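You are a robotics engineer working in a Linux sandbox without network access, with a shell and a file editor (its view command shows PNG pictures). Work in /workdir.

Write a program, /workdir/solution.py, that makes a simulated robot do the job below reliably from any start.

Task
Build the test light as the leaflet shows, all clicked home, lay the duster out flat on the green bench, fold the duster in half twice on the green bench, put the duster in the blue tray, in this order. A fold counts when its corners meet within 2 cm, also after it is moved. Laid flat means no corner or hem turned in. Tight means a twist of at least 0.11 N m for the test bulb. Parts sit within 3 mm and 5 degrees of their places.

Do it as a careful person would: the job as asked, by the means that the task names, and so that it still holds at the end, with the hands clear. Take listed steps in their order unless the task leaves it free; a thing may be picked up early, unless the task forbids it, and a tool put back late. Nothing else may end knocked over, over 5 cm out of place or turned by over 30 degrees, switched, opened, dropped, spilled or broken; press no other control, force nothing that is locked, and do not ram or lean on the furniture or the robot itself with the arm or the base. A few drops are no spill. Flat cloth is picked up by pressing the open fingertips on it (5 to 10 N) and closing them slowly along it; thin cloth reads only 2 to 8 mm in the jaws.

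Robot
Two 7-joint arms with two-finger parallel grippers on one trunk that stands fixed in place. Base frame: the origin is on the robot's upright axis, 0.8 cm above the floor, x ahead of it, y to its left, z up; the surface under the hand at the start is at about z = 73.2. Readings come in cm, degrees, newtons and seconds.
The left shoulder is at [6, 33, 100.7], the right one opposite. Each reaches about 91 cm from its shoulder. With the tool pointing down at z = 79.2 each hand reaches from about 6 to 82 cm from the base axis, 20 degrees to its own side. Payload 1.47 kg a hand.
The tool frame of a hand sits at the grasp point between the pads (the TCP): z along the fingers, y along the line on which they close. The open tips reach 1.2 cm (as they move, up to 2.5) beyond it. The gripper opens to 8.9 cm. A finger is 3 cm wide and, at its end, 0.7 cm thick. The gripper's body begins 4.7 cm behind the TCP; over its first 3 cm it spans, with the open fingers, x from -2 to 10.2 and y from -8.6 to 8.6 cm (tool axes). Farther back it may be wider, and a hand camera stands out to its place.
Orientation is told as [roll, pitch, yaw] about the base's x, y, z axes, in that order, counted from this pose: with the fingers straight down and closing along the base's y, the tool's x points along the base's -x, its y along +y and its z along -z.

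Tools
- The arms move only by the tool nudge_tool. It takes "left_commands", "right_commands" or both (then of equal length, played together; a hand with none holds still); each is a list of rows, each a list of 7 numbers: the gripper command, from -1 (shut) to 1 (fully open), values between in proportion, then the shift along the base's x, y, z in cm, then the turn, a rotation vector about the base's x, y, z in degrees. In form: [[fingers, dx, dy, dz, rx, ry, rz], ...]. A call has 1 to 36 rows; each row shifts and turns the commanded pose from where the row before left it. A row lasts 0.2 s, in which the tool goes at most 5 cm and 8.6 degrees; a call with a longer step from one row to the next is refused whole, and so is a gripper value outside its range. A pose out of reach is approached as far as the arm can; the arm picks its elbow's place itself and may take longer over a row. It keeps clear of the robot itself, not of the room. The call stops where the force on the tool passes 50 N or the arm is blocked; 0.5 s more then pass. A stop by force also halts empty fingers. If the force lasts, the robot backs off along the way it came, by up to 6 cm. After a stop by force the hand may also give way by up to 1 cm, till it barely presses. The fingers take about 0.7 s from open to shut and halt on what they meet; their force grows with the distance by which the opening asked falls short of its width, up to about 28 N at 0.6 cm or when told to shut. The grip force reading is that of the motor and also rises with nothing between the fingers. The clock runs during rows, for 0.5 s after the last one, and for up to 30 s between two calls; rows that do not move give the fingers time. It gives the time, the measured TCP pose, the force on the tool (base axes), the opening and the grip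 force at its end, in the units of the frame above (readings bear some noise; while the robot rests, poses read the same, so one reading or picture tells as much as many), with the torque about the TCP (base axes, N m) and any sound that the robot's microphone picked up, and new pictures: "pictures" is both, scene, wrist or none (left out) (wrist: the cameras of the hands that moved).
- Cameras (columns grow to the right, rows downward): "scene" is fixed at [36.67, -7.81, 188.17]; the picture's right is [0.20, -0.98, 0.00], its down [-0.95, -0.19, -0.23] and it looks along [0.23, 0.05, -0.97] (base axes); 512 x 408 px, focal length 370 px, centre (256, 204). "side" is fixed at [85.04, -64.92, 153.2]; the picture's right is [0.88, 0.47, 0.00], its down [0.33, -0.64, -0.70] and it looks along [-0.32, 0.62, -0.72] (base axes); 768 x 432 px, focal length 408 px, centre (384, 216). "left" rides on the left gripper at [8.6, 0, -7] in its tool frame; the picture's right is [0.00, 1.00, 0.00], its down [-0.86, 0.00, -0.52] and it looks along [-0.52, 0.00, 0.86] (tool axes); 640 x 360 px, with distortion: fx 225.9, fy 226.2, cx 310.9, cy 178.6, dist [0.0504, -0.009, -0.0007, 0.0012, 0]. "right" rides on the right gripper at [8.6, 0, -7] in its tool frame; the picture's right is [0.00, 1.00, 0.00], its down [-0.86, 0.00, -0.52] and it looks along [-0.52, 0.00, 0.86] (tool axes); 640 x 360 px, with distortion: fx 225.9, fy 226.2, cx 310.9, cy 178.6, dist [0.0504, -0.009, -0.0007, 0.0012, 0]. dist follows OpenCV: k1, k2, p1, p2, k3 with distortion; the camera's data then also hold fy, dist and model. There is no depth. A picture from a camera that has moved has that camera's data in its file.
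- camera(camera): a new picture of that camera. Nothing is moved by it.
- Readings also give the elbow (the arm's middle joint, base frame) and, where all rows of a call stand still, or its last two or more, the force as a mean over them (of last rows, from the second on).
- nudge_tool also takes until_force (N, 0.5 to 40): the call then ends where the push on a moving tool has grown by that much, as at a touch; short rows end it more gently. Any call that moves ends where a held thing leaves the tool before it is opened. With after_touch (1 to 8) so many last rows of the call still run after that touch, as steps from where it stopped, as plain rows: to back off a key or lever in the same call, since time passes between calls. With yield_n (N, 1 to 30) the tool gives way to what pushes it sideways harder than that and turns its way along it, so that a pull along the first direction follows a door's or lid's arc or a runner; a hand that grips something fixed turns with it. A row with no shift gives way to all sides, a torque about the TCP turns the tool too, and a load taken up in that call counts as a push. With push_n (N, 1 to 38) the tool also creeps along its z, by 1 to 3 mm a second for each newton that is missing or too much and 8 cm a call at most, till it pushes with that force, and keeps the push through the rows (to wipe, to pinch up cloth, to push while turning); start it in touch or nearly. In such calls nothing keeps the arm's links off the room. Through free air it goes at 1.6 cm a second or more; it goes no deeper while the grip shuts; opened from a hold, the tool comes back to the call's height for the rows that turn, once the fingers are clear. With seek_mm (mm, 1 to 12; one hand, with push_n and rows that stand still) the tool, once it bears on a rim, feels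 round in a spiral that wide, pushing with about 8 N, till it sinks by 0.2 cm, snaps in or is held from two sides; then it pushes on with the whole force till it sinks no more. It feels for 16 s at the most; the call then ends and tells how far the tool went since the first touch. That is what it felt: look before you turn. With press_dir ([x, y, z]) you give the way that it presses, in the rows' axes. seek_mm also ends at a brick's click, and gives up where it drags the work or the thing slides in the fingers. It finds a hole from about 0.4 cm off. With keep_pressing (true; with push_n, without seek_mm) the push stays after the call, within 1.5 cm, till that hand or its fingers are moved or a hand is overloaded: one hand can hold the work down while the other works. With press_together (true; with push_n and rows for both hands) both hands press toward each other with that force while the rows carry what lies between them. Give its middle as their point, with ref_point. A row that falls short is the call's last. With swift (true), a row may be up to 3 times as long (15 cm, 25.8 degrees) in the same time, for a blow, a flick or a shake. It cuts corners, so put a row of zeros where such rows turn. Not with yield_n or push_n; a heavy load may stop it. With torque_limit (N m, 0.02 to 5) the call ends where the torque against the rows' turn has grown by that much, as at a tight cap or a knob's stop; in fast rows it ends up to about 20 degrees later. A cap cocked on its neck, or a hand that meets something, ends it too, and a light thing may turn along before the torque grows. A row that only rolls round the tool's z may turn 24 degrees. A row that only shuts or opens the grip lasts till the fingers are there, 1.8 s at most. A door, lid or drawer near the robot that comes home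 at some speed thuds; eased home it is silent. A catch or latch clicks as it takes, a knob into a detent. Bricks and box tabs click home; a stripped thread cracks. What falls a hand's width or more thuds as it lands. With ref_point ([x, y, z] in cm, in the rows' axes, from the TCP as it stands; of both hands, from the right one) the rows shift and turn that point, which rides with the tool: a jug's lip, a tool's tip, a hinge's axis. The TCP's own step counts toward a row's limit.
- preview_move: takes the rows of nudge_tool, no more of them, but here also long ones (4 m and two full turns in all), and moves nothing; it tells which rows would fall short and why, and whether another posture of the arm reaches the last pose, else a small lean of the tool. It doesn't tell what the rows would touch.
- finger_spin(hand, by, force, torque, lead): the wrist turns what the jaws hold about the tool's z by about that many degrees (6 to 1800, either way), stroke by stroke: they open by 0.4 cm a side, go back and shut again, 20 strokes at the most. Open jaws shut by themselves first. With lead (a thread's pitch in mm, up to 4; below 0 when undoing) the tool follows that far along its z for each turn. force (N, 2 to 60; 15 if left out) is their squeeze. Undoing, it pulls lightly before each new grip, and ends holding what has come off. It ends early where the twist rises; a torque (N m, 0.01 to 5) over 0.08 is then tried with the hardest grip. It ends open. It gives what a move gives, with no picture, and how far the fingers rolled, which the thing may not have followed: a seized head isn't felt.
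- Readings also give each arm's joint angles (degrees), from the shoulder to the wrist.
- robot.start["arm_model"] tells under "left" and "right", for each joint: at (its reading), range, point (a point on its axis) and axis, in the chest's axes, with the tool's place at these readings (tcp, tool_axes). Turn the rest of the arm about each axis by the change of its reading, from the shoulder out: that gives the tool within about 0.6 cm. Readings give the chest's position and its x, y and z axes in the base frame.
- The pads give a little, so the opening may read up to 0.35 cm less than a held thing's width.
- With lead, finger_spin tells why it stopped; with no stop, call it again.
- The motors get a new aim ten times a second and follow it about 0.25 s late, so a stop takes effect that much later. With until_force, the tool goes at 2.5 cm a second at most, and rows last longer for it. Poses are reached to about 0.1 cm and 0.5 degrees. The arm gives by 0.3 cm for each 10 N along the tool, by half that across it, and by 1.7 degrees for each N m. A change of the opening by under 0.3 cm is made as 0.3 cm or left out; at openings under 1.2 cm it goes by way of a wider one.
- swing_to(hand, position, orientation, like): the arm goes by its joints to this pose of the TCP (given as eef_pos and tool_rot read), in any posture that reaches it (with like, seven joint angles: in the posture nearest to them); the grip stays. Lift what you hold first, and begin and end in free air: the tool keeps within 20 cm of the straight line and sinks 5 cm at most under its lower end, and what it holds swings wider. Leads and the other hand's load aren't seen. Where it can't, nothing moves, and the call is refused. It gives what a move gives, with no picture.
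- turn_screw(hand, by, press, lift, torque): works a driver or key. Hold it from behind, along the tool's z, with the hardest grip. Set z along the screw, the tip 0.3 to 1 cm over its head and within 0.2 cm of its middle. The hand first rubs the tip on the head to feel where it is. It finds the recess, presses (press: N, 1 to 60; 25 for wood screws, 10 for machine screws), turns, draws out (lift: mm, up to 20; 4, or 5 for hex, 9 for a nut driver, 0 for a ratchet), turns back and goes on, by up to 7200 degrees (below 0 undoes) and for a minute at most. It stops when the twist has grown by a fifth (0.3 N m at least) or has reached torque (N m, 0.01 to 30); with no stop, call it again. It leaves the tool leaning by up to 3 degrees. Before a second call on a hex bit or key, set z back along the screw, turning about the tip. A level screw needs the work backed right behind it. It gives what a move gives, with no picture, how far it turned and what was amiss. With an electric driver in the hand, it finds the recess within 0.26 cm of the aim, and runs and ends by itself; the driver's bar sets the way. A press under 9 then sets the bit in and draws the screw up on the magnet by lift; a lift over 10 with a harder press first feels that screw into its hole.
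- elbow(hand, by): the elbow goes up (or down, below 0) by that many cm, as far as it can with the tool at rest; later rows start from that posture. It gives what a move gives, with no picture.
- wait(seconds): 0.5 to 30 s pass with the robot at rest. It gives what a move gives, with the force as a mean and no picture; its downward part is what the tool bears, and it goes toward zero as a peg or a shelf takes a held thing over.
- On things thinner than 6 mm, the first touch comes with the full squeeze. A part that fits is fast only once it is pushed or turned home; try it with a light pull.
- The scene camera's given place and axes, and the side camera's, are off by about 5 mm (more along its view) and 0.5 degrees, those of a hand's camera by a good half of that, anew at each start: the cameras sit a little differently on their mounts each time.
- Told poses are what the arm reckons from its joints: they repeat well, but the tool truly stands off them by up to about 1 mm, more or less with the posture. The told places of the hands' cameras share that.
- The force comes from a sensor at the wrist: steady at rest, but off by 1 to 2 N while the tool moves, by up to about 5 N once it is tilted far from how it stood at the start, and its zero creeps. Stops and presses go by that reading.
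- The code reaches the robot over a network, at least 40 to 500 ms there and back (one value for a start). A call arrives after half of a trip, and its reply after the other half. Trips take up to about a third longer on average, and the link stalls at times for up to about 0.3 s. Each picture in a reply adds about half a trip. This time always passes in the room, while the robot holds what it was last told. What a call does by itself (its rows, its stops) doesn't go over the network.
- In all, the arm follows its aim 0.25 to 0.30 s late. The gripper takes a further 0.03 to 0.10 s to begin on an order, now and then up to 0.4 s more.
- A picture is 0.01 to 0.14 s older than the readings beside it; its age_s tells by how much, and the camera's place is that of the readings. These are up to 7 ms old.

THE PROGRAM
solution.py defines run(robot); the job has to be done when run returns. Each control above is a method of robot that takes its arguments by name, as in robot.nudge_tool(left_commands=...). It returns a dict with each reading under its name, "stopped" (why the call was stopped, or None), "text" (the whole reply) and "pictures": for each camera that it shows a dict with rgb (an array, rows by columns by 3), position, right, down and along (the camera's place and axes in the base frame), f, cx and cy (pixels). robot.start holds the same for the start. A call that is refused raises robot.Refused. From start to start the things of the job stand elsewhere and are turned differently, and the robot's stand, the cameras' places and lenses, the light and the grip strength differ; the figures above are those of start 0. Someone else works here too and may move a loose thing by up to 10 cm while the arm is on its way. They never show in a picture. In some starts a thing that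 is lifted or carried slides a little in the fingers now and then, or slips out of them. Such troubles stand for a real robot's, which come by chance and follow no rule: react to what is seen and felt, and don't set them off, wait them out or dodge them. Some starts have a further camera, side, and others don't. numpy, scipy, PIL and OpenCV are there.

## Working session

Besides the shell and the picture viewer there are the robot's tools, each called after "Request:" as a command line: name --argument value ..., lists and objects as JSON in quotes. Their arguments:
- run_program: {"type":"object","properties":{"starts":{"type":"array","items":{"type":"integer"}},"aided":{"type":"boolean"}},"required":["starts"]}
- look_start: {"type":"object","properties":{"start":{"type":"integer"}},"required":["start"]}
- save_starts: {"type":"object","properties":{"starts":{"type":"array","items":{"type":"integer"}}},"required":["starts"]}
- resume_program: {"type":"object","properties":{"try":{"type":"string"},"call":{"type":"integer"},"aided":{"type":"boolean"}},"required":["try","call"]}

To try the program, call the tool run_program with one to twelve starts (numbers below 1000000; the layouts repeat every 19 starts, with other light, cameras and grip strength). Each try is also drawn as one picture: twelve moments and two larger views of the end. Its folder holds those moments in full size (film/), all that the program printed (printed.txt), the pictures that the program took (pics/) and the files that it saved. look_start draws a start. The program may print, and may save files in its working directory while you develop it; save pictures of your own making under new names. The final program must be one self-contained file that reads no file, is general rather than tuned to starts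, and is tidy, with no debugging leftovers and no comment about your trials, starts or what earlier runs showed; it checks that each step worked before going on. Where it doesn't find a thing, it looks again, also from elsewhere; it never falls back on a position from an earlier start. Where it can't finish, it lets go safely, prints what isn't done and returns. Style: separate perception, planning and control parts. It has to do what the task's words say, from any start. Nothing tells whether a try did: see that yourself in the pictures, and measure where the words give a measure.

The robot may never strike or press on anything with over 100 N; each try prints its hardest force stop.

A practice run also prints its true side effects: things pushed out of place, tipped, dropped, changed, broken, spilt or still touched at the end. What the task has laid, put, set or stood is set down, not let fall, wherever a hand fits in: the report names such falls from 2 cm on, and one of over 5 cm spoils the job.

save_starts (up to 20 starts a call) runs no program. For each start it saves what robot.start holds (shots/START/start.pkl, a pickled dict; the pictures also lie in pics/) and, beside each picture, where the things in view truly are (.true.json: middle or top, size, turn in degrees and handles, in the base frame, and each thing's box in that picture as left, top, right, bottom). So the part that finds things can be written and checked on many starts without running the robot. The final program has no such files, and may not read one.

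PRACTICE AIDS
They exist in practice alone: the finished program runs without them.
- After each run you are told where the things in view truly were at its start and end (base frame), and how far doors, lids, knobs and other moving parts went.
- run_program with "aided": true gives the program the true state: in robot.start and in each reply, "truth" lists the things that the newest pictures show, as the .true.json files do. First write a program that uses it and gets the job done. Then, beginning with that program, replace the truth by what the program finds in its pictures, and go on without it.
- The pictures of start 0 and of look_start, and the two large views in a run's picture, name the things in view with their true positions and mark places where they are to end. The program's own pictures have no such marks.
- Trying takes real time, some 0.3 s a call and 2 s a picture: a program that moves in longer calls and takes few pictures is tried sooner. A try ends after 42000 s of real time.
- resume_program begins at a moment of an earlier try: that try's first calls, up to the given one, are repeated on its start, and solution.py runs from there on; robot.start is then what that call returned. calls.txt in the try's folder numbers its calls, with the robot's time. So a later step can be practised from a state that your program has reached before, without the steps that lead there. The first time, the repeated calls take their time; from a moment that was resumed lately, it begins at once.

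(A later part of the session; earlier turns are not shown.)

```bash
cd /workdir && python - <<'E'
import sys; sys.path.insert(0,'dev')
from ed import *
sub('55',"np.clip(np.arange(len(tips)) - 2, 0, 1) * angle","np.clip(np.arange(len(tips)) - 1, 0, 1) * angle")
sub('55',"HEM_RUN + reach - 0.6, None","HEM_RUN + reach - 0.1, None")
sub('80','''        hand.travel(space, above, TUG_OPENING)
        hand.move(start, step=2.5)
        count = int(length((end - start)[:3, 3]) / 2) + 1
        steps = [np.zeros(3)] * 3 + [(end - start)[:3, 3] / count] * count
        Team(hand).play([[hand.row(np.eye(4), pose_of(step))] for step in steps], push=4)
        hand.move(raised(hand.pose, 2), clear, step=3)
        self.last_seen = self.place
''','''        self.last_seen = self.place

    def drag(self, space, poses, opening):
        """Comes down from the first pose, slides through the next ones under a light push, and goes up to the last."""
        hand, (above, *way, clear) = self.hand, poses
        hand.travel(space, above, opening)
        hand.move(way[0], step=2.5)
        path = [way[0]] * 4 + [pose for start, end in zip(way, way[1:]) for pose in hand.way(start, end, 2)]
        Team(hand).play([[hand.row(start, end)] for start, end in zip(path, path[1:])], push=4)
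        hand.move(raised(hand.pose, 2), clear, step=3)
''')
sub('80','''        hand, space = self.hand, self.scene.space()
        above, start, end, clear = plan_tug(space, hand, duster, way, np.maximum(goal, self.scene.low + 1.7))
''','''        space = self.scene.space()
        self.drag(space, plan_tug(space, self.hand, duster, way, np.maximum(goal, self.scene.low + 1.7)), TUG_OPENING)
''')
block('80','    def fold_second','    def stow','''    def fold_second(self, duster):
        """Folds the strip, once it lies at its place with its open side to the left."""
        space, (to_crease, lengthwise) = self.scene.space(), duster.axes(self.folds[0])
        place, angle = strip_place(self.scene, self.cell.hands), wrap(-90 - bearing(to_crease))
        lay = abs(angle) < 6 and length(duster.middle - place) < 2.5 and plan_second_fold(self.scene, space, self.cell.hands, duster.corners())
        if not lay:
            way = [(place[0], self.place[1]), place][int(abs(angle) < 10):]
            self.drag(space, plan_turn(space, self.hand, duster.middle, lengthwise, way, angle), TURN_OPENING)
            self.folds, self.last_seen = [heading(-90)], place
            return
        team = self.pinch(duster, lay, F2[2], (0.1, 0.66))
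        team.move(lay.stations[1], step=2.2)
        team.move(*lay.stations[2:-1], step=2.2)
        self.folds.append(lay.along)
        self.last_seen = lay.stations[-2, :, :2, 3].mean(0) - 5 * lay.along
        team.fingers(1.3, 1.7, 2.1, 2.5, 3, slide=at_height(0.6 * lay.along, 0.35))
        team.move(lay.stations[-1], opening=3)

''')
block('80','        waiting = dict(zip(lay.hands',None,'''        team = Team(*lay.hands)
        for offset in (0, 0.3, -0.3, 0.55, -0.55):
            team.move([shifted(pose, offset * lay.stations[0, 0, :3, 1]) for pose in lay.stations[0]], step=2.5)
            team.fingers(lay.width, lay.width, *np.linspace(lay.width, 1.3, 7), 0, 0, push=push)
            if all(thickness[0] < hand.opening < thickness[1] for hand in lay.hands):
                return team
            if lay.hem is not None:
                team.fingers(1.3, 2.5, 4, 4)
                team.move([raised(hand.pose, 4) for hand in lay.hands], step=2)
                break
            team.fingers(*np.linspace(1.3, lay.width, 6), push=push)
            team.move(raised(lay.stations[0], 2.5), opening=lay.width)
        raise Mishap("it can't be pinched")


''')
sub('80',"push, thickness, slide=(0, 0, 0)):","push, thickness):")
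sub('55',"SQ, F1, F2, ST = [0], ","F1, F2, ST = ")
sub('dev/fold0.py',"[(p[0],27),(p[0],27),p]","[(p[0],27),p]")
sub('dev/trace.py',"a[-1]>0 and a[0]==0","a[-1]>0 and len(f.folds)>1")
E
cat > dev/v.py <<'E'
LIMIT[0]=2000
def vary(k):
    F2[3]=[6.6,8.2][k//19%2]; log('VARY',F2)
E
./build.sh dev/trace.py dev/x1.py dev/v.py; cp dev/v.py dev/v105.py; cat >> dev/v.py <<'E'
RESUME={10:'074_start10/c101'}
E
./build.sh dev/trace.py dev/x1.py dev/v.py
```

```text
(no output)
```

Request:
resume_program --try "074_start10" --call 101 --aided true

```text
start 10: the program ran to its end; ended at 393 s after 73 calls; force stops 0; side effects: none; picture: runs/105_start10/film.png
truly, at the start (base frame, cm): skirt ring middle [42.9, -14.4, 73.9], turned -165.0 degrees; bulb holder middle [73.3, -5.7, 75.0], turned 55.0 degrees; test bulb middle [46.6, 0.5, 75.0], turned 160.0 degrees; switch module middle [69.5, -13.2, 74.2], turned 115.0 degrees; fuse bridge middle [62.4, 3.1, 73.7], turned 36.0 degrees; pilot neon middle [49.5, -9.0, 73.7], turned 156.0 degrees; probe terminal middle [60.5, -23.7, 73.7], turned 92.0 degrees; duster middle [54.9, 20.9, 74.7], its own corners [[49.1, 29.4, 73.1], [50.1, 19.6, 73.2], [55.7, 14.1, 75.4], [60.2, 25.5, 73.1]], 30% lying open; green bench top [65.2, -29.4, 73.0], turned -98.0 degrees; blue tray top [61.2, 45.5, 73.4], turned -98.0 degrees; solder reel middle [50.1, -39.3, 77.4], turned -98.0 degrees; folded beige shorts middle [46.5, -41.3, 75.4], turned -97.0 degrees; folded beige shorts middle [44.5, -42.5, 73.8], turned -100.0 degrees; leaflet middle [89.4, -8.0, 86.3], turned -93.0 degrees; red tape middle [42.4, -46.7, 77.2], turned -98.0 degrees; dish middle [67.5, -47.9, 74.1], turned -98.0 degrees
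truly, at the end (base frame, cm): skirt ring middle [42.9, -14.4, 73.9], turned -165.0 degrees; bulb holder middle [73.3, -5.7, 75.0], turned 55.0 degrees; test bulb middle [47.5, -0.3, 75.0], turned -90.0 degrees; switch module middle [69.5, -13.2, 74.2], turned 115.0 degrees; fuse bridge middle [63.0, 1.5, 73.7], turned 1.0 degrees; pilot neon middle [49.5, -9.0, 73.7], turned 156.0 degrees; probe terminal middle [60.5, -23.7, 73.7], turned 92.0 degrees; duster middle [60.1, 45.1, 74.1], its own corners [[53.6, 39.9, 73.5], [56.3, 39.6, 73.8], [52.4, 40.5, 73.5], [53.7, 39.4, 73.6]], 23% lying open; green bench top [65.2, -29.4, 73.0], turned -98.0 degrees; blue tray top [61.2, 45.5, 73.4], turned -98.0 degrees; blue tray middle [61.2, 45.5, 74.4], turned -98.0 degrees; red tape middle [42.4, -46.7, 77.2], turned -98.0 degrees; folded beige shorts middle [46.5, -41.3, 75.4], turned -97.0 degrees; solder reel middle [50.1, -39.3, 77.4], turned -98.0 degrees; folded beige shorts middle [44.5, -42.5, 73.8], turned -100.0 degrees; dish middle [67.5, -47.9, 74.1], turned -98.0 degrees
```

```bash
cd /workdir; ./cl.sh 105; python dev/last2.py 105 5
```

```text
== 105_start10 97 #3
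 lay 1. 0.1 96 0 96 0 c0.2
 before #10 al -1.7 -1.3 25.2 25.5 ac 13.8 -13.8 -13.9 13.3 z 0.1 0.2 0.5 0.2
 pinch0.2 0.27 #11 al -0.3 0.3 24.3 24.0 ac 13.4 -13.5 -13.6 13.5 z 0.1 0.3 0.5 0.2
 hem-0.4 -0.5 -0.0 -0.50.2 0.2 #17 al -0.3 0.2 -12.7 -13.3 ac 13.4 -13.4 -14.1 13.1 z 12.0 12.4 0.1 0.1
look 10 #26 f1 3.68 v5 1 a0.98 -6.7 28.  13.3 13.4 26.9 27.5 -6.7 -3.2 -6.6 -6.9 13.0 -12.3 -13.9 13.5
look 10 #35 f1 3.64 v6 1 a0.98 -6.6 23.3 13.4 13.4 26.9 27.5 -6.5 -3.1 -6.5 -6.7 13.0 -12.1 -13.5 13.6
 lay 1. 0. 91 0 -88 19 c0.4
 order 0 3 2 1
 before #42 al 13.7 14.3 -12.8 -11.4 ac 6.0 6.1 6.2 2.8 z 0.2 0.1 0.1 0.2
 pinch0.43 0.59 #43 al 10.9 11.3 -10.1 -8.9 ac 5.6 5.9 6.3 2.6 z 0.2 0.1 0.1 0.2
 down #45 al -10.5 -11.0 -9.3 -9.5 ac 5.4 5.4 7.5 3.7 z 0.1 0.2 0.1 0.4
 open #46 al -12.3 -12.8 -11.1 -11.4 ac 5.4 5.4 7.5 3.7 z 0.1 0.3 0.1 0.4
look 10 #52 f2 3.80 v8 1 a1.06 -10. 23.4 14.2 15.1 13.5 13.3 -5.9 -6.0 -7.9 -4.2 -6.5 -7.0 -5.1 -5.7
 lay  1. -0. 3 0 c1.4
 before #57 al -8.1 -8.1 -10.1 -6.3 ac -5.0 -5.5 -3.7 -4.2 z 0.1 0.3 0.1 0.4
 pinch0.82 #58 al -6.6 -6.7 -8.5 -4.5 ac -5.2 -5.7 -4.2 -4.4 z 0.1 0.2 0.1 0.4
 down #58 al -6.6 -6.7 -8.5 -4.5 ac -5.2 -5.7 -4.2 -4.4 z 0.1 0.2 0.1 0.4
 open #59 al -8.4 -8.4 -10.3 -6.4 ac -4.9 -5.3 -3.8 -4.3 z 0.1 0.3 0.1 0.4
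 before #61 al -8.7 -8.8 -10.6 -6.7 ac -4.7 -5.2 -3.6 -4.1 z 0.1 0.2 0.1 0.4
 pinch0.55 #62 al -6.3 -6.4 -8.2 -4.3 ac -4.7 -5.2 -3.8 -4.2 z 0.1 0.2 0.1 0.4
 down #63 al -6.9 -6.7 -8.2 -4.1 ac -4.8 -5.4 -4.5 -4.6 z 0.5 0.7 0.5 0.8
 open #64 al -9.3 -9.1 -10.7 -6.6 ac -4.7 -5.2 -4.3 -4.5 z 0.5 0.6 0.5 0.8
look 10 #69 f2 4.01 v10 1 a0.85 -3.8 54.4 11.9 12.9 11.8 13.  5.9 6.4 5.5 6.0 -5.5 -5.3 -6.7 -2.8
```

View /workdir/m.png

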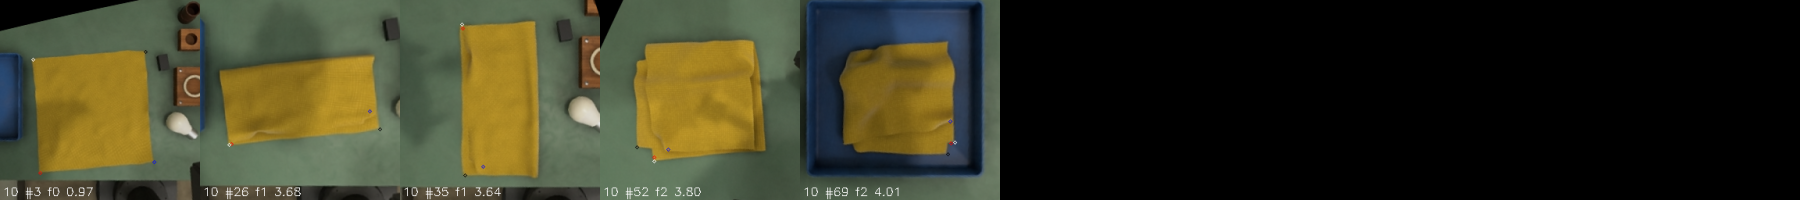

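```bash
cd /workdir
cp -r src /tmp/src_105; cat > dev/scoop.py <<'E'
def pad_pose(point,along,inward,lean,roll,w):
    """tool pose with the outer finger's tip middle at point"""
    R=turn(at_height(heading(bearing(along)-90)*lean,0))@attitude(bearing(-inward),inward*roll); y=R[:,1]*np.sign(R[:2,1]@along)
    return tips_at(point+y*w/2,R,w)
def glide(team,specs,make):
    """specs: rows (x,z,lean,w); one robot row each"""
    prev=[h.aim for h in team.hands]; rows=[]
    for s in specs:
        now=make(*s); rows.append([h.row(a,b,s[3]) for h,a,b in zip(team.hands,prev,now)]); prev=now
    for h,p in zip(team.hands,prev): h.commanded=h.frame@p
    return team.play(rows)
def near(f,tag,hem):
    C=corners(f.hand.frame); C=C[np.sort(np.argsort(C[:,0])[:2])]; log('  ',tag,'x',*(C[:,0]-hem[0,0]).round(1),'z',*C[:,2].round(1),*[h.opening for h in f.cell.hands if h.opening<3])
def maker(K,rolls,insets=(1.5,1.9)):
    along,left=unit((K[1]-K[0]).sum(0)),unit((K[:,0]-K[:,1]).sum(0))
    return lambda x,z,lean,w:[pad_pose(at_height(c+i*inw+x*along,z),along,inw,lean,r,w) for c,i,inw,r in zip(K[0],insets,(-left,left),rolls)]
def scoop(f,K,make,e=0.7,depth=1.9,rise=3.2,lean=20,shots=False):
    team=Team(*f.cell.hands); x=e+(depth+.1)*np.tan(np.radians(lean)); top=rise-depth
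    team.move(make(-.8,2,lean,8.8),make(-.8,-depth,lean,8.8),opening=8.8,step=2); team.move(make(x,-depth,lean,8.8),step=.7); near(f,'push',K[0])
    team.move(make(x,top,lean,8.8),step=.8); near(f,'rise',K[0]); shots and hshot(f,'rise')
    glide(team,list(np.linspace((x,top,lean,8.8),(x+1.5,top,lean/2,1.3),8)[1:])+[(x+2,top,lean/2,0)]*2,make); near(f,'shut',K[0]); shots and hshot(f,'shut')
    return team
E
cat > dev/v.py <<'E'
def exp(robot):
    f=begin(robot,'101_start10/c12'); d=_l(f); a=bearing(d.axes()[0]); K=d.corners()
    drag(f,d.middle,np.array([-21.5-1.7+13.7,29])-d.middle,az=90,w=8,yaw=-a); d=_l(f); tl(f,'placed'); K=d.corners(); log(K.round(1).tolist())
    K[0]=K[1]-27.2*unit(K[1]-K[0]); make=maker(K,(0,19)); f.lay=Lay(f.cell.hands,None,None,0,0); sp=f.scene.space()
    for h,p in zip(f.cell.hands,make(-.8,6,20,8.8)): h.travel(sp,p,8.8)
    log('ready #%d'%_N[0]); near(f,'start',K[0]); scoop(f,K,make,shots=True)
E
sed -i 's#dev/mid.py#dev/scoop.py#' b.sh; ./b.sh
```

```text
(no output)
```

Request:
resume_program --try "101_start10" --call 142 --aided true

```text
start 10: the program ran to its end; ended at 329 s after 23 calls; force stops 0; side effects: wl duster is still touched; picture: runs/106_start10/film.png
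truly, at the start (base frame, cm): skirt ring middle [42.9, -14.4, 73.9], turned -165.0 degrees; bulb holder middle [73.3, -5.7, 75.0], turned 55.0 degrees; test bulb middle [46.6, 0.5, 75.0], turned 160.0 degrees; switch module middle [69.5, -13.2, 74.2], turned 115.0 degrees; fuse bridge middle [62.4, 3.1, 73.7], turned 36.0 degrees; pilot neon middle [49.5, -9.0, 73.7], turned 156.0 degrees; probe terminal middle [60.5, -23.7, 73.7], turned 92.0 degrees; duster middle [54.9, 20.9, 74.7], its own corners [[49.1, 29.4, 73.1], [50.1, 19.6, 73.2], [55.7, 14.1, 75.4], [60.2, 25.5, 73.1]], 30% lying open; green bench top [65.2, -29.4, 73.0], turned -98.0 degrees; blue tray top [61.2, 45.5, 73.4], turned -98.0 degrees; solder reel middle [50.1, -39.3, 77.4], turned -98.0 degrees; folded beige shorts middle [46.5, -41.3, 75.4], turned -97.0 degrees; folded beige shorts middle [44.5, -42.5, 73.8], turned -100.0 degrees; leaflet middle [89.4, -8.0, 86.3], turned -93.0 degrees; red tape middle [42.4, -46.7, 77.2], turned -98.0 degrees; dish middle [67.5, -47.9, 74.1], turned -98.0 degrees
truly, at the end (base frame, cm): skirt ring middle [42.9, -14.4, 73.9], turned -165.0 degrees; bulb holder middle [73.3, -5.7, 75.0], turned 55.0 degrees; test bulb middle [47.5, -0.3, 75.0], turned -90.0 degrees; switch module middle [69.5, -13.2, 74.2], turned 115.0 degrees; fuse bridge middle [63.0, 1.5, 73.7], turned 1.0 degrees; pilot neon middle [49.5, -9.0, 73.7], turned 156.0 degrees; probe terminal middle [60.5, -23.7, 73.7], turned 92.0 degrees; duster middle [50.1, 20.7, 73.3], its own corners [[64.5, 25.1, 73.2], [39.1, 27.5, 77.1], [39.2, 27.4, 76.7], [64.6, 25.0, 73.1]], 48% lying open; green bench top [65.2, -29.4, 73.0], turned -98.0 degrees; blue tray top [61.2, 45.5, 73.4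], turned -98.0 degrees; blue tray middle [61.2, 45.5, 74.4], turned -98.0 degrees
```

```bash
cd /workdir && ./cl.sh 106 | tail -9; python dev/shots.py 106
```

```text
e "solution.py" line 2381 in exp
ogready #%d%_N0; nearfstartK0; scoopfKmakeshots=True
 ~~~~~^^^^^^^^^^^^^^^^^^^^^
e "solution.py" line 2373 in scoop
eam.movemakextoplean8.8step=.8; nearfriseK0; shots and hshotfrise
~~~~~~~~^^^^^^^^^^^^^^^^^^^^^^^^^^^^^^
e "solution.py" line 1419 in move
aise Mishapstop
path>.Mishap: stopped in row 5 right hand: the arm was blocked hand on something outside; the commanded pose is now the measured one
```

View /workdir/m.png

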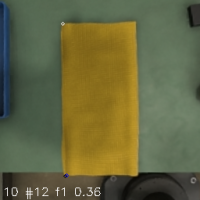

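```bash
cd /workdir && cut -c1-170 runs/106*/log.txt | head -9; ls runs/106*/film; python -c "
import json,glob
for f in glob.glob('shots/10/pics/*scene.true.json'):
    print([t for t in json.load(open(f))['things'] if 'bench' in t['name']])"; python - <<'E'
import cv2,glob
f=sorted(glob.glob('/workdir/runs/106*/film/*'))
im=cv2.imread(f[-1]); print(im.shape,f[-1]); cv2.imwrite('/workdir/m.png',im)
E
```

```text
   7 look 10 #3 f1 0.36 v1 1 a0.99 [-6.  29.2] [13.4 13.3] [27.3 27.3] [[-6.6, -6.0, -6.3, -6.5], [13.6, -13.7, -13.7, 13.7]]
  29 look 10 #12 f1 0.36 v2 1 a0.99 [-9.1 28.9] [13.3 13.4] [27.4 27.6] [[-6.6, -6.1, -6.4, -6.6], [13.7, -13.6, -13.6, 13.7]]
  29   placed #12 x 4.5 -22.7 -22.8 4.5 y 35.5 34.9 35.2 35.5 z 0.2 0.3 0.1 0.1 [8.89, 1.33]
  29 [[[-22.8, 35.0], [-23.1, 22.1]], [[4.2, 35.5], [5.0, 22.9]]]
  37 ready #16
  37    start x 0.2 0.2 z 0.3 0.1
  46    push x -0.2 -0.2 z 0.3 0.1
  53    # 19 nudge_tool STOPPED stopped in row 5 (right hand): the arm was blocked (hand on something outside); the commanded pose is now the measured one
  53 EXC )
00_287s.png
01_287s.png
02_291s.png
03_291s.png
04_291s.png
05_308s.png
06_308s.png
07_324s.png
08_324s.png
09_324s.png
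10_329s.png
11_329s.png
[{'name': 'green bench', 'top': [65.2, -29.4, 73.0], 'size': [171.0, 68.0], 'yaw': -98.0}]
(400, 640, 3) /workdir/runs/106_start10/film/11_329s.png
```

View /workdir/m.png

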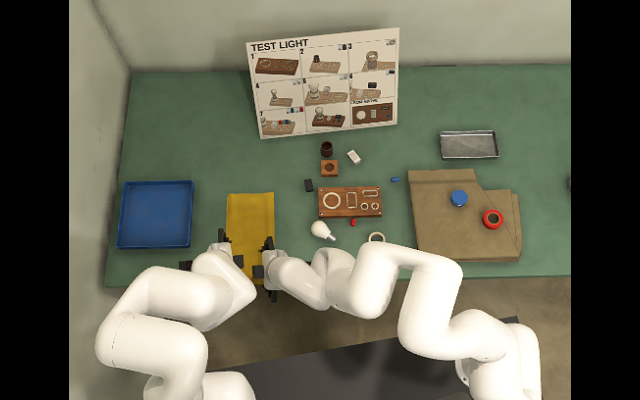

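```bash
cd /workdir; cat >> dev/scoop.py <<'E'
def flip(f,team,K,make,x0,grip=2.0):
    L=27.2
    team.move(make(x0+2,5,0,0),make(9,9.5,0,0),make(14,10.5,0,0),step=1.8); near(f,'apex',K[0]); hshot(f,'apex')
    team.move(make(19,8.5,-10,0),make(L-grip-3.2,4,-25,0),make(L-grip-1.2,1.7,-35,0),step=1.8); tl(f,'down'); hshot(f,'down')
    x=L-grip-1.2; glide(team,[(x,1.7,-35,1.3),(x+.6,1.9,-35,2),(x+1.5,2.1,-35,2.5),(x+2.5,2.3,-35,2.5),(x+4,2.6,-35,2.5),(x+6,4,-35,2.5),(x+7,7,-30,2.5)],make); tl(f,'open')
    f.folds.append(heading(180)); f.last_seen=K[1].mean(0)-[7,0]
E
cat > dev/v.py <<'E'
def exp(robot):
    f=begin(robot,'101_start10/c12'); d=_l(f); a=bearing(d.axes()[0]); K=d.corners()
    drag(f,d.middle,np.array([-22.5-1.9+13.7-.35,29])-d.middle,az=90,w=8,yaw=-a+1.3); d=_l(f); tl(f,'placed'); K=d.corners(); log(K.round(1).tolist())
    K[0]=K[1]-27.1*unit(K[1]-K[0]); K[0,:,0]=np.minimum(K[0,:,0],-24.1); make=maker(K,(0,19)); f.lay=Lay(f.cell.hands,None,None,0,0); sp=f.scene.space()
    for h,p in zip(f.cell.hands,make(-.8,6,20,8.8)): h.travel(sp,p,8.8)
    f.cell.parked=[]; log('ready #%d'%_N[0]); near(f,'start',K[0]); t=scoop(f,K,make,shots=True); flip(f,t,K,make,3.4); _l(f)
E
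./b.sh
```

```text
(no output)
```

Request:
resume_program --try "101_start10" --call 142 --aided true

```text
start 10: the program ran to its end; ended at 311 s after 16 calls; force stops 0; side effects: none; picture: runs/107_start10/film.png
truly, at the start (base frame, cm): skirt ring middle [42.9, -14.4, 73.9], turned -165.0 degrees; bulb holder middle [73.3, -5.7, 75.0], turned 55.0 degrees; test bulb middle [46.6, 0.5, 75.0], turned 160.0 degrees; switch module middle [69.5, -13.2, 74.2], turned 115.0 degrees; fuse bridge middle [62.4, 3.1, 73.7], turned 36.0 degrees; pilot neon middle [49.5, -9.0, 73.7], turned 156.0 degrees; probe terminal middle [60.5, -23.7, 73.7], turned 92.0 degrees; duster middle [54.9, 20.9, 74.7], its own corners [[49.1, 29.4, 73.1], [50.1, 19.6, 73.2], [55.7, 14.1, 75.4], [60.2, 25.5, 73.1]], 30% lying open; green bench top [65.2, -29.4, 73.0], turned -98.0 degrees; blue tray top [61.2, 45.5, 73.4], turned -98.0 degrees; solder reel middle [50.1, -39.3, 77.4], turned -98.0 degrees; folded beige shorts middle [46.5, -41.3, 75.4], turned -97.0 degrees; folded beige shorts middle [44.5, -42.5, 73.8], turned -100.0 degrees; leaflet middle [89.4, -8.0, 86.3], turned -93.0 degrees; red tape middle [42.4, -46.7, 77.2], turned -98.0 degrees; dish middle [67.5, -47.9, 74.1], turned -98.0 degrees
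truly, at the end (base frame, cm): skirt ring middle [42.9, -14.4, 73.9], turned -165.0 degrees; bulb holder middle [73.3, -5.7, 75.0], turned 55.0 degrees; test bulb middle [47.5, -0.3, 75.0], turned -90.0 degrees; switch module middle [69.5, -13.2, 74.2], turned 115.0 degrees; fuse bridge middle [63.0, 1.5, 73.7], turned 1.0 degrees; pilot neon middle [49.5, -9.0, 73.7], turned 156.0 degrees; probe terminal middle [60.5, -23.7, 73.7], turned 92.0 degrees; duster middle [49.1, 21.1, 73.2], its own corners [[63.5, 25.8, 73.2], [36.3, 28.8, 73.1], [36.4, 29.1, 72.6], [63.5, 25.8, 73.1]], 51% lying open; green bench top [65.2, -29.4, 73.0], turned -98.0 degrees; blue tray top [61.2, 45.5, 73.4], turned -98.0 degrees; red tape middle [42.4, -46.7, 77.2], turned -98.0 degrees; folded beige shorts middle [46.5, -41.3, 75.4], turned -97.0 degrees; solder reel middle [50.1, -39.3, 77.4], turned -98.0 degrees; folded beige shorts middle [44.5, -42.5, 73.8], turned -100.0 degrees; dish middle [67.5, -47.9, 74.1], turned -98.0 degrees; grey shorts middle [45.4, -83.5, 76.4], its own corners (two of the hem, then the upper outer ends) [[41.1, -81.8, 73.2], [40.1, -94.8, 73.2], [50.4, -96.2, 73.6], [55.1, -81.9, 73.3]], the middle of its top edge [46.4, -91.3, 73.2], 18% lying open
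```

```bash
cd /workdir && ./cl.sh 107 | tail -12; python dev/shots.py 107
```

```text
-24.5 34.6 -24.6 22.4 2.5 35.8 3.2 22.9
EXC y: exprobot
 ~~~^^^^^^^
e "solution.py" line 2386 in exp
or hp in zipf.cell.handsmake-.86208.8: h.travelspp8.8
 ~~~~~~~~^^^^^^^^^^
e "solution.py" line 1515 in travel
elf.followspace space.routeself goal opening or self.opening load direct=True load
 ~~~~~~~~~~~^^^^^^^^^^^^^^^^^^^^^^^^^^^^^^^^^^^^^^^^^^^^^^^^^^^^^^^^
e "solution.py" line 892 in route
aise Mishap"there is no clear way for the hand"
path>.Mishap: there is no clear way for the hand
```

View /workdir/m.png

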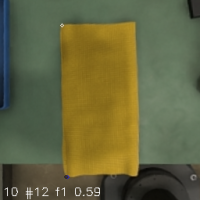

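```bash
cd /workdir && cat > /tmp/t.py <<'E'
import sys; sys.path.insert(0,'dev'); from fold0 import *
def sp_pose(p,psi,lean,roll,cam,w=8.8):
    a=heading(psi); side=heading(psi+90)
    R=turn(at_height(heading(psi-90)*lean,0))@attitude(psi+cam*90,side*roll); y=R[:,1]*np.sign(R[:2,1]@a)
    return tips_at(np.array(p)+y*w/2,R,w)
C,S=setup(10); print(C.left.arm.low,C.left.arm.high)
for y in (20,34):
  for z in (-2,6):
    for ln in (10,20): print(y,z,ln,*C.left.arm.solve(C.left.frame@sp_pose((-25.3,y,z),0,ln,0,1)[None]))
print([(k,*(setup(k)[0].left.shoulder[:2].round().astype(int).tolist()),*(setup(k)[0].right.shoulder[:2].round().astype(int).tolist())) for k in range(19)])
E
python /tmp/t.py
```

```text
[-175. -116. -175.   -3. -175.  -95. -175.] [175. 118. 175. 181. 175. 178. 175.]
20 -2 10 [[ 35.67  12.29  -7.35 155.24 -31.38   3.73 141.77]] [ True]
20 -2 20 [[  34.93   12.48  -10.35  149.37 -102.69    3.67  209.3 ]] [False]
20 6 10 [[ 32.92  -6.02  -0.3  156.91 -12.07  20.4  125.6 ]] [ True]
20 6 20 [[ 27.67  -9.69   2.25 162.45 -39.31  11.04 149.59]] [ True]
34 -2 10 [[ 11.62   8.65  -2.38 163.6   -3.36  -2.26  94.66]] [ True]
34 -2 20 [[ 11.21  10.16   0.26 170.52   3.48 -20.69  89.98]] [False]
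34 6 10 [[  9.83 -12.49   0.02 164.12  -1.01  18.37  92.77]] [ True]
34 6 20 [[  8.76 -17.04   0.59 172.57  -3.71   4.47  94.99]] [False]
[(0, -55, 37, -51, -28), (1, -41, 14, -46, -52), (2, -46, 33, -43, -33), (3, -69, 33, -61, -32), (4, -49, 45, -45, -21), (5, -42, 38, -38, -28), (6, -46, 45, -50, -21), (7, -37, 51, -49, -14), (8, -46, 40, -49, -26), (9, -57, 25, -42, -39), (10, -55, 35, -46, -30), (11, -53, 39, -41, -26), (12, -38, 51, -51, -14), (13, -49, 36, -55, -30), (14, -52, 52, -47, -14), (15, -57, 33, -49, -32), (16, -39, 31, -53, -33), (17, -54, 45, -54, -21), (18, -57, 42, -48, -23)]
```

```bash
cd /workdir; cat >> dev/scoop.py <<'E'
NAT=lambda h:np.interp(h,[0,.5,1,2,3,4],[0,.07,.23,.8,1.5,2.3])
def flat_trial(f,ids,e,k,H=2.5,psi=0,inset=1.3,w=8,lean0=4,lean1=25,slide=(1.6,-1.0),shot=False):
    h=f.hand; team=Team(h); a=heading(psi); inw=heading(psi-90); C=corners(h.frame)[ids]; c=C[np.argmin(C[:,:2]@a),:2]
    make=lambda x,z,lean,w:[pad_pose(at_height(c+inset*inw+x*a,z),a,inw,lean,0,w)]
    def st(x,z):
        C=corners(h.frame)[ids]; return ' '.join('%.1f,%.1f'%((p[:2]-c)@a-x,p[2]-z) for p in C)
    out=['e%.1f k%.1f H%.1f p%d'%(e,k,H,psi),st(0,0)]
    if h.pose[2,3]>12: h.travel(f.scene.space(),make(-.8,4,lean0,w)[0],w)
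    team.move(make(-1.2,3,lean0,w),make(-.8,.25,lean0,w),opening=w,step=2.5)
    team.play([[h.row(np.eye(4),pose_of(at_height(s*a,0)))] for s in [0]*4+[(e+.8)/3]*3],push=2)
    z0=(h.pose-make(e,0,lean0,w)[0])[2,3]; out+=['z0 %.2f'%z0,st(e,0)]
    hs=np.linspace(0,H,7)[1:]; x=e+k*NAT(H)
    glide(team,[(e+k*NAT(z),z+z0,lean0+(lean1-lean0)*max(z-.8,0)/(H-.8),w) for z in hs],make); out.append(st(x,H))
    glide(team,[(x+slide[0]*s,H+slide[1]*s*s,lean1,w) for s in (.25,.5,.75,1)],make); out.append(st(x+slide[0],H+slide[1])); shot and hshot(f,'in')
    log(' | '.join(out)); team.move(make(-2,H+slide[1],lean1,w),make(-2,3,lean0,w),step=2)
E
cat > dev/v.py <<'E'
def exp(robot):
    f=begin(robot,'101_start10/c12'); d=_l(f); f.lay=Lay((f.hand,),None,None,0,0)
    for i,(e,k) in enumerate([(.3,1.1),(.6,1),(.6,.6),(1,.6),(.3,1.4),(1,1),(1.4,.3)]): flat_trial(f,[1,2],e,k,psi=3,shot=i<4)
E
./b.sh
```

```text
(no output)
```

Request:
resume_program --try "101_start10" --call 142 --aided true

```text
start 10: the program ran to its end; ended at 377 s after 48 calls; force stops 0; side effects: none; picture: runs/108_start10/film.png
truly, at the start (base frame, cm): skirt ring middle [42.9, -14.4, 73.9], turned -165.0 degrees; bulb holder middle [73.3, -5.7, 75.0], turned 55.0 degrees; test bulb middle [46.6, 0.5, 75.0], turned 160.0 degrees; switch module middle [69.5, -13.2, 74.2], turned 115.0 degrees; fuse bridge middle [62.4, 3.1, 73.7], turned 36.0 degrees; pilot neon middle [49.5, -9.0, 73.7], turned 156.0 degrees; probe terminal middle [60.5, -23.7, 73.7], turned 92.0 degrees; duster middle [54.9, 20.9, 74.7], its own corners [[49.1, 29.4, 73.1], [50.1, 19.6, 73.2], [55.7, 14.1, 75.4], [60.2, 25.5, 73.1]], 30% lying open; green bench top [65.2, -29.4, 73.0], turned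 -98.0 degrees; blue tray top [61.2, 45.5, 73.4], turned -98.0 degrees; solder reel middle [50.1, -39.3, 77.4], turned -98.0 degrees; folded beige shorts middle [46.5, -41.3, 75.4], turned -97.0 degrees; folded beige shorts middle [44.5, -42.5, 73.8], turned -100.0 degrees; leaflet middle [89.4, -8.0, 86.3], turned -93.0 degrees; red tape middle [42.4, -46.7, 77.2], turned -98.0 degrees; dish middle [67.5, -47.9, 74.1], turned -98.0 degrees
truly, at the end (base frame, cm): skirt ring middle [42.9, -14.4, 73.9], turned -165.0 degrees; bulb holder middle [73.3, -5.7, 75.0], turned 55.0 degrees; test bulb middle [47.5, -0.3, 75.0], turned -90.0 degrees; switch module middle [69.5, -13.2, 74.2], turned 115.0 degrees; fuse bridge middle [63.0, 1.5, 73.7], turned 1.0 degrees; pilot neon middle [49.5, -9.0, 73.7], turned 156.0 degrees; probe terminal middle [60.5, -23.7, 73.7], turned 92.0 degrees; duster middle [54.2, 20.4, 73.2], its own corners [[68.2, 25.7, 73.2], [42.3, 28.0, 74.3], [41.9, 28.0, 73.1], [68.2, 25.7, 73.1]], 50% lying open; green bench top [65.2, -29.4, 73.0], turned -98.0 degrees; blue tray top [61.2, 45.5, 73.4], turned -98.0 degrees; red tape middle [42.4, -46.7, 77.2], turned -98.0 degrees; folded beige shorts middle [46.5, -41.3, 75.4], turned -97.0 degrees; solder reel middle [50.1, -39.3, 77.4], turned -98.0 degrees; blue tray middle [61.2, 45.5, 74.4], turned -98.0 degrees; folded beige shorts middle [44.5, -42.5, 73.8], turned -100.0 degrees; dish middle [67.5, -47.9, 74.1], turned -98.0 degrees
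```

```bash
cd /workdir && cut -c1-170 runs/108*/log.txt | tail -9; python dev/shots.py 108
```

```text
   7 look 10 #3 f1 0.36 v1 1 a0.99 [-6.  29.1] [13.4 13.4] [27.3 27.3] [[-6.6, -6.1, -6.4, -6.5], [13.7, -13.6, -13.6, 13.7]]
  29 e0.3 k1.1 H2.5 p3 | 0.0,0.3 0.0,0.1 | z0 0.04 | 0.1,0.3 0.1,0.1 | 0.1,0.3 -1.5,-2.4 | 0.5,-0.5 -3.1,-1.4
  51 e0.6 k1.0 H2.5 p3 | 0.8,1.7 0.0,0.1 | z0 0.04 | 0.3,1.6 0.1,0.1 | -1.0,-0.9 -1.6,-2.4 | -2.6,0.1 -3.2,-1.4
  74 e0.6 k0.6 H2.5 p3 | 0.6,1.5 0.0,0.1 | z0 0.07 | 0.3,1.5 0.1,0.1 | -0.7,-1.0 -1.2,-2.4 | -2.3,0.0 -2.8,-1.4
  92 e1.0 k0.6 H2.5 p3 | 0.5,1.5 0.0,0.1 | z0 -0.02 | 0.3,1.6 0.0,0.1 | -1.1,-1.0 -1.4,-2.4 | -2.7,0.0 -3.0,-1.4
 113 e0.3 k1.4 H2.5 p3 | 0.3,1.5 0.0,0.1 | z0 0.08 | 0.4,1.5 0.2,0.1 | -1.6,-1.0 -1.9,-2.1 | -3.2,0.0 -3.5,-1.1
 132 e1.0 k1.0 H2.5 p3 | 0.3,1.5 0.0,0.4 | z0 -0.01 | 0.5,1.9 -0.0,0.7 | -1.7,-1.1 -2.0,-2.4 | -3.3,-0.1 -3.6,-1.4
 156 e1.4 k0.3 H2.5 p3 | 0.3,1.4 0.0,0.1 | z0 0.04 | 0.7,1.8 0.1,0.1 | -1.1,-1.2 -1.5,-2.4 | -2.7,-0.2 -3.1,-1.4
```

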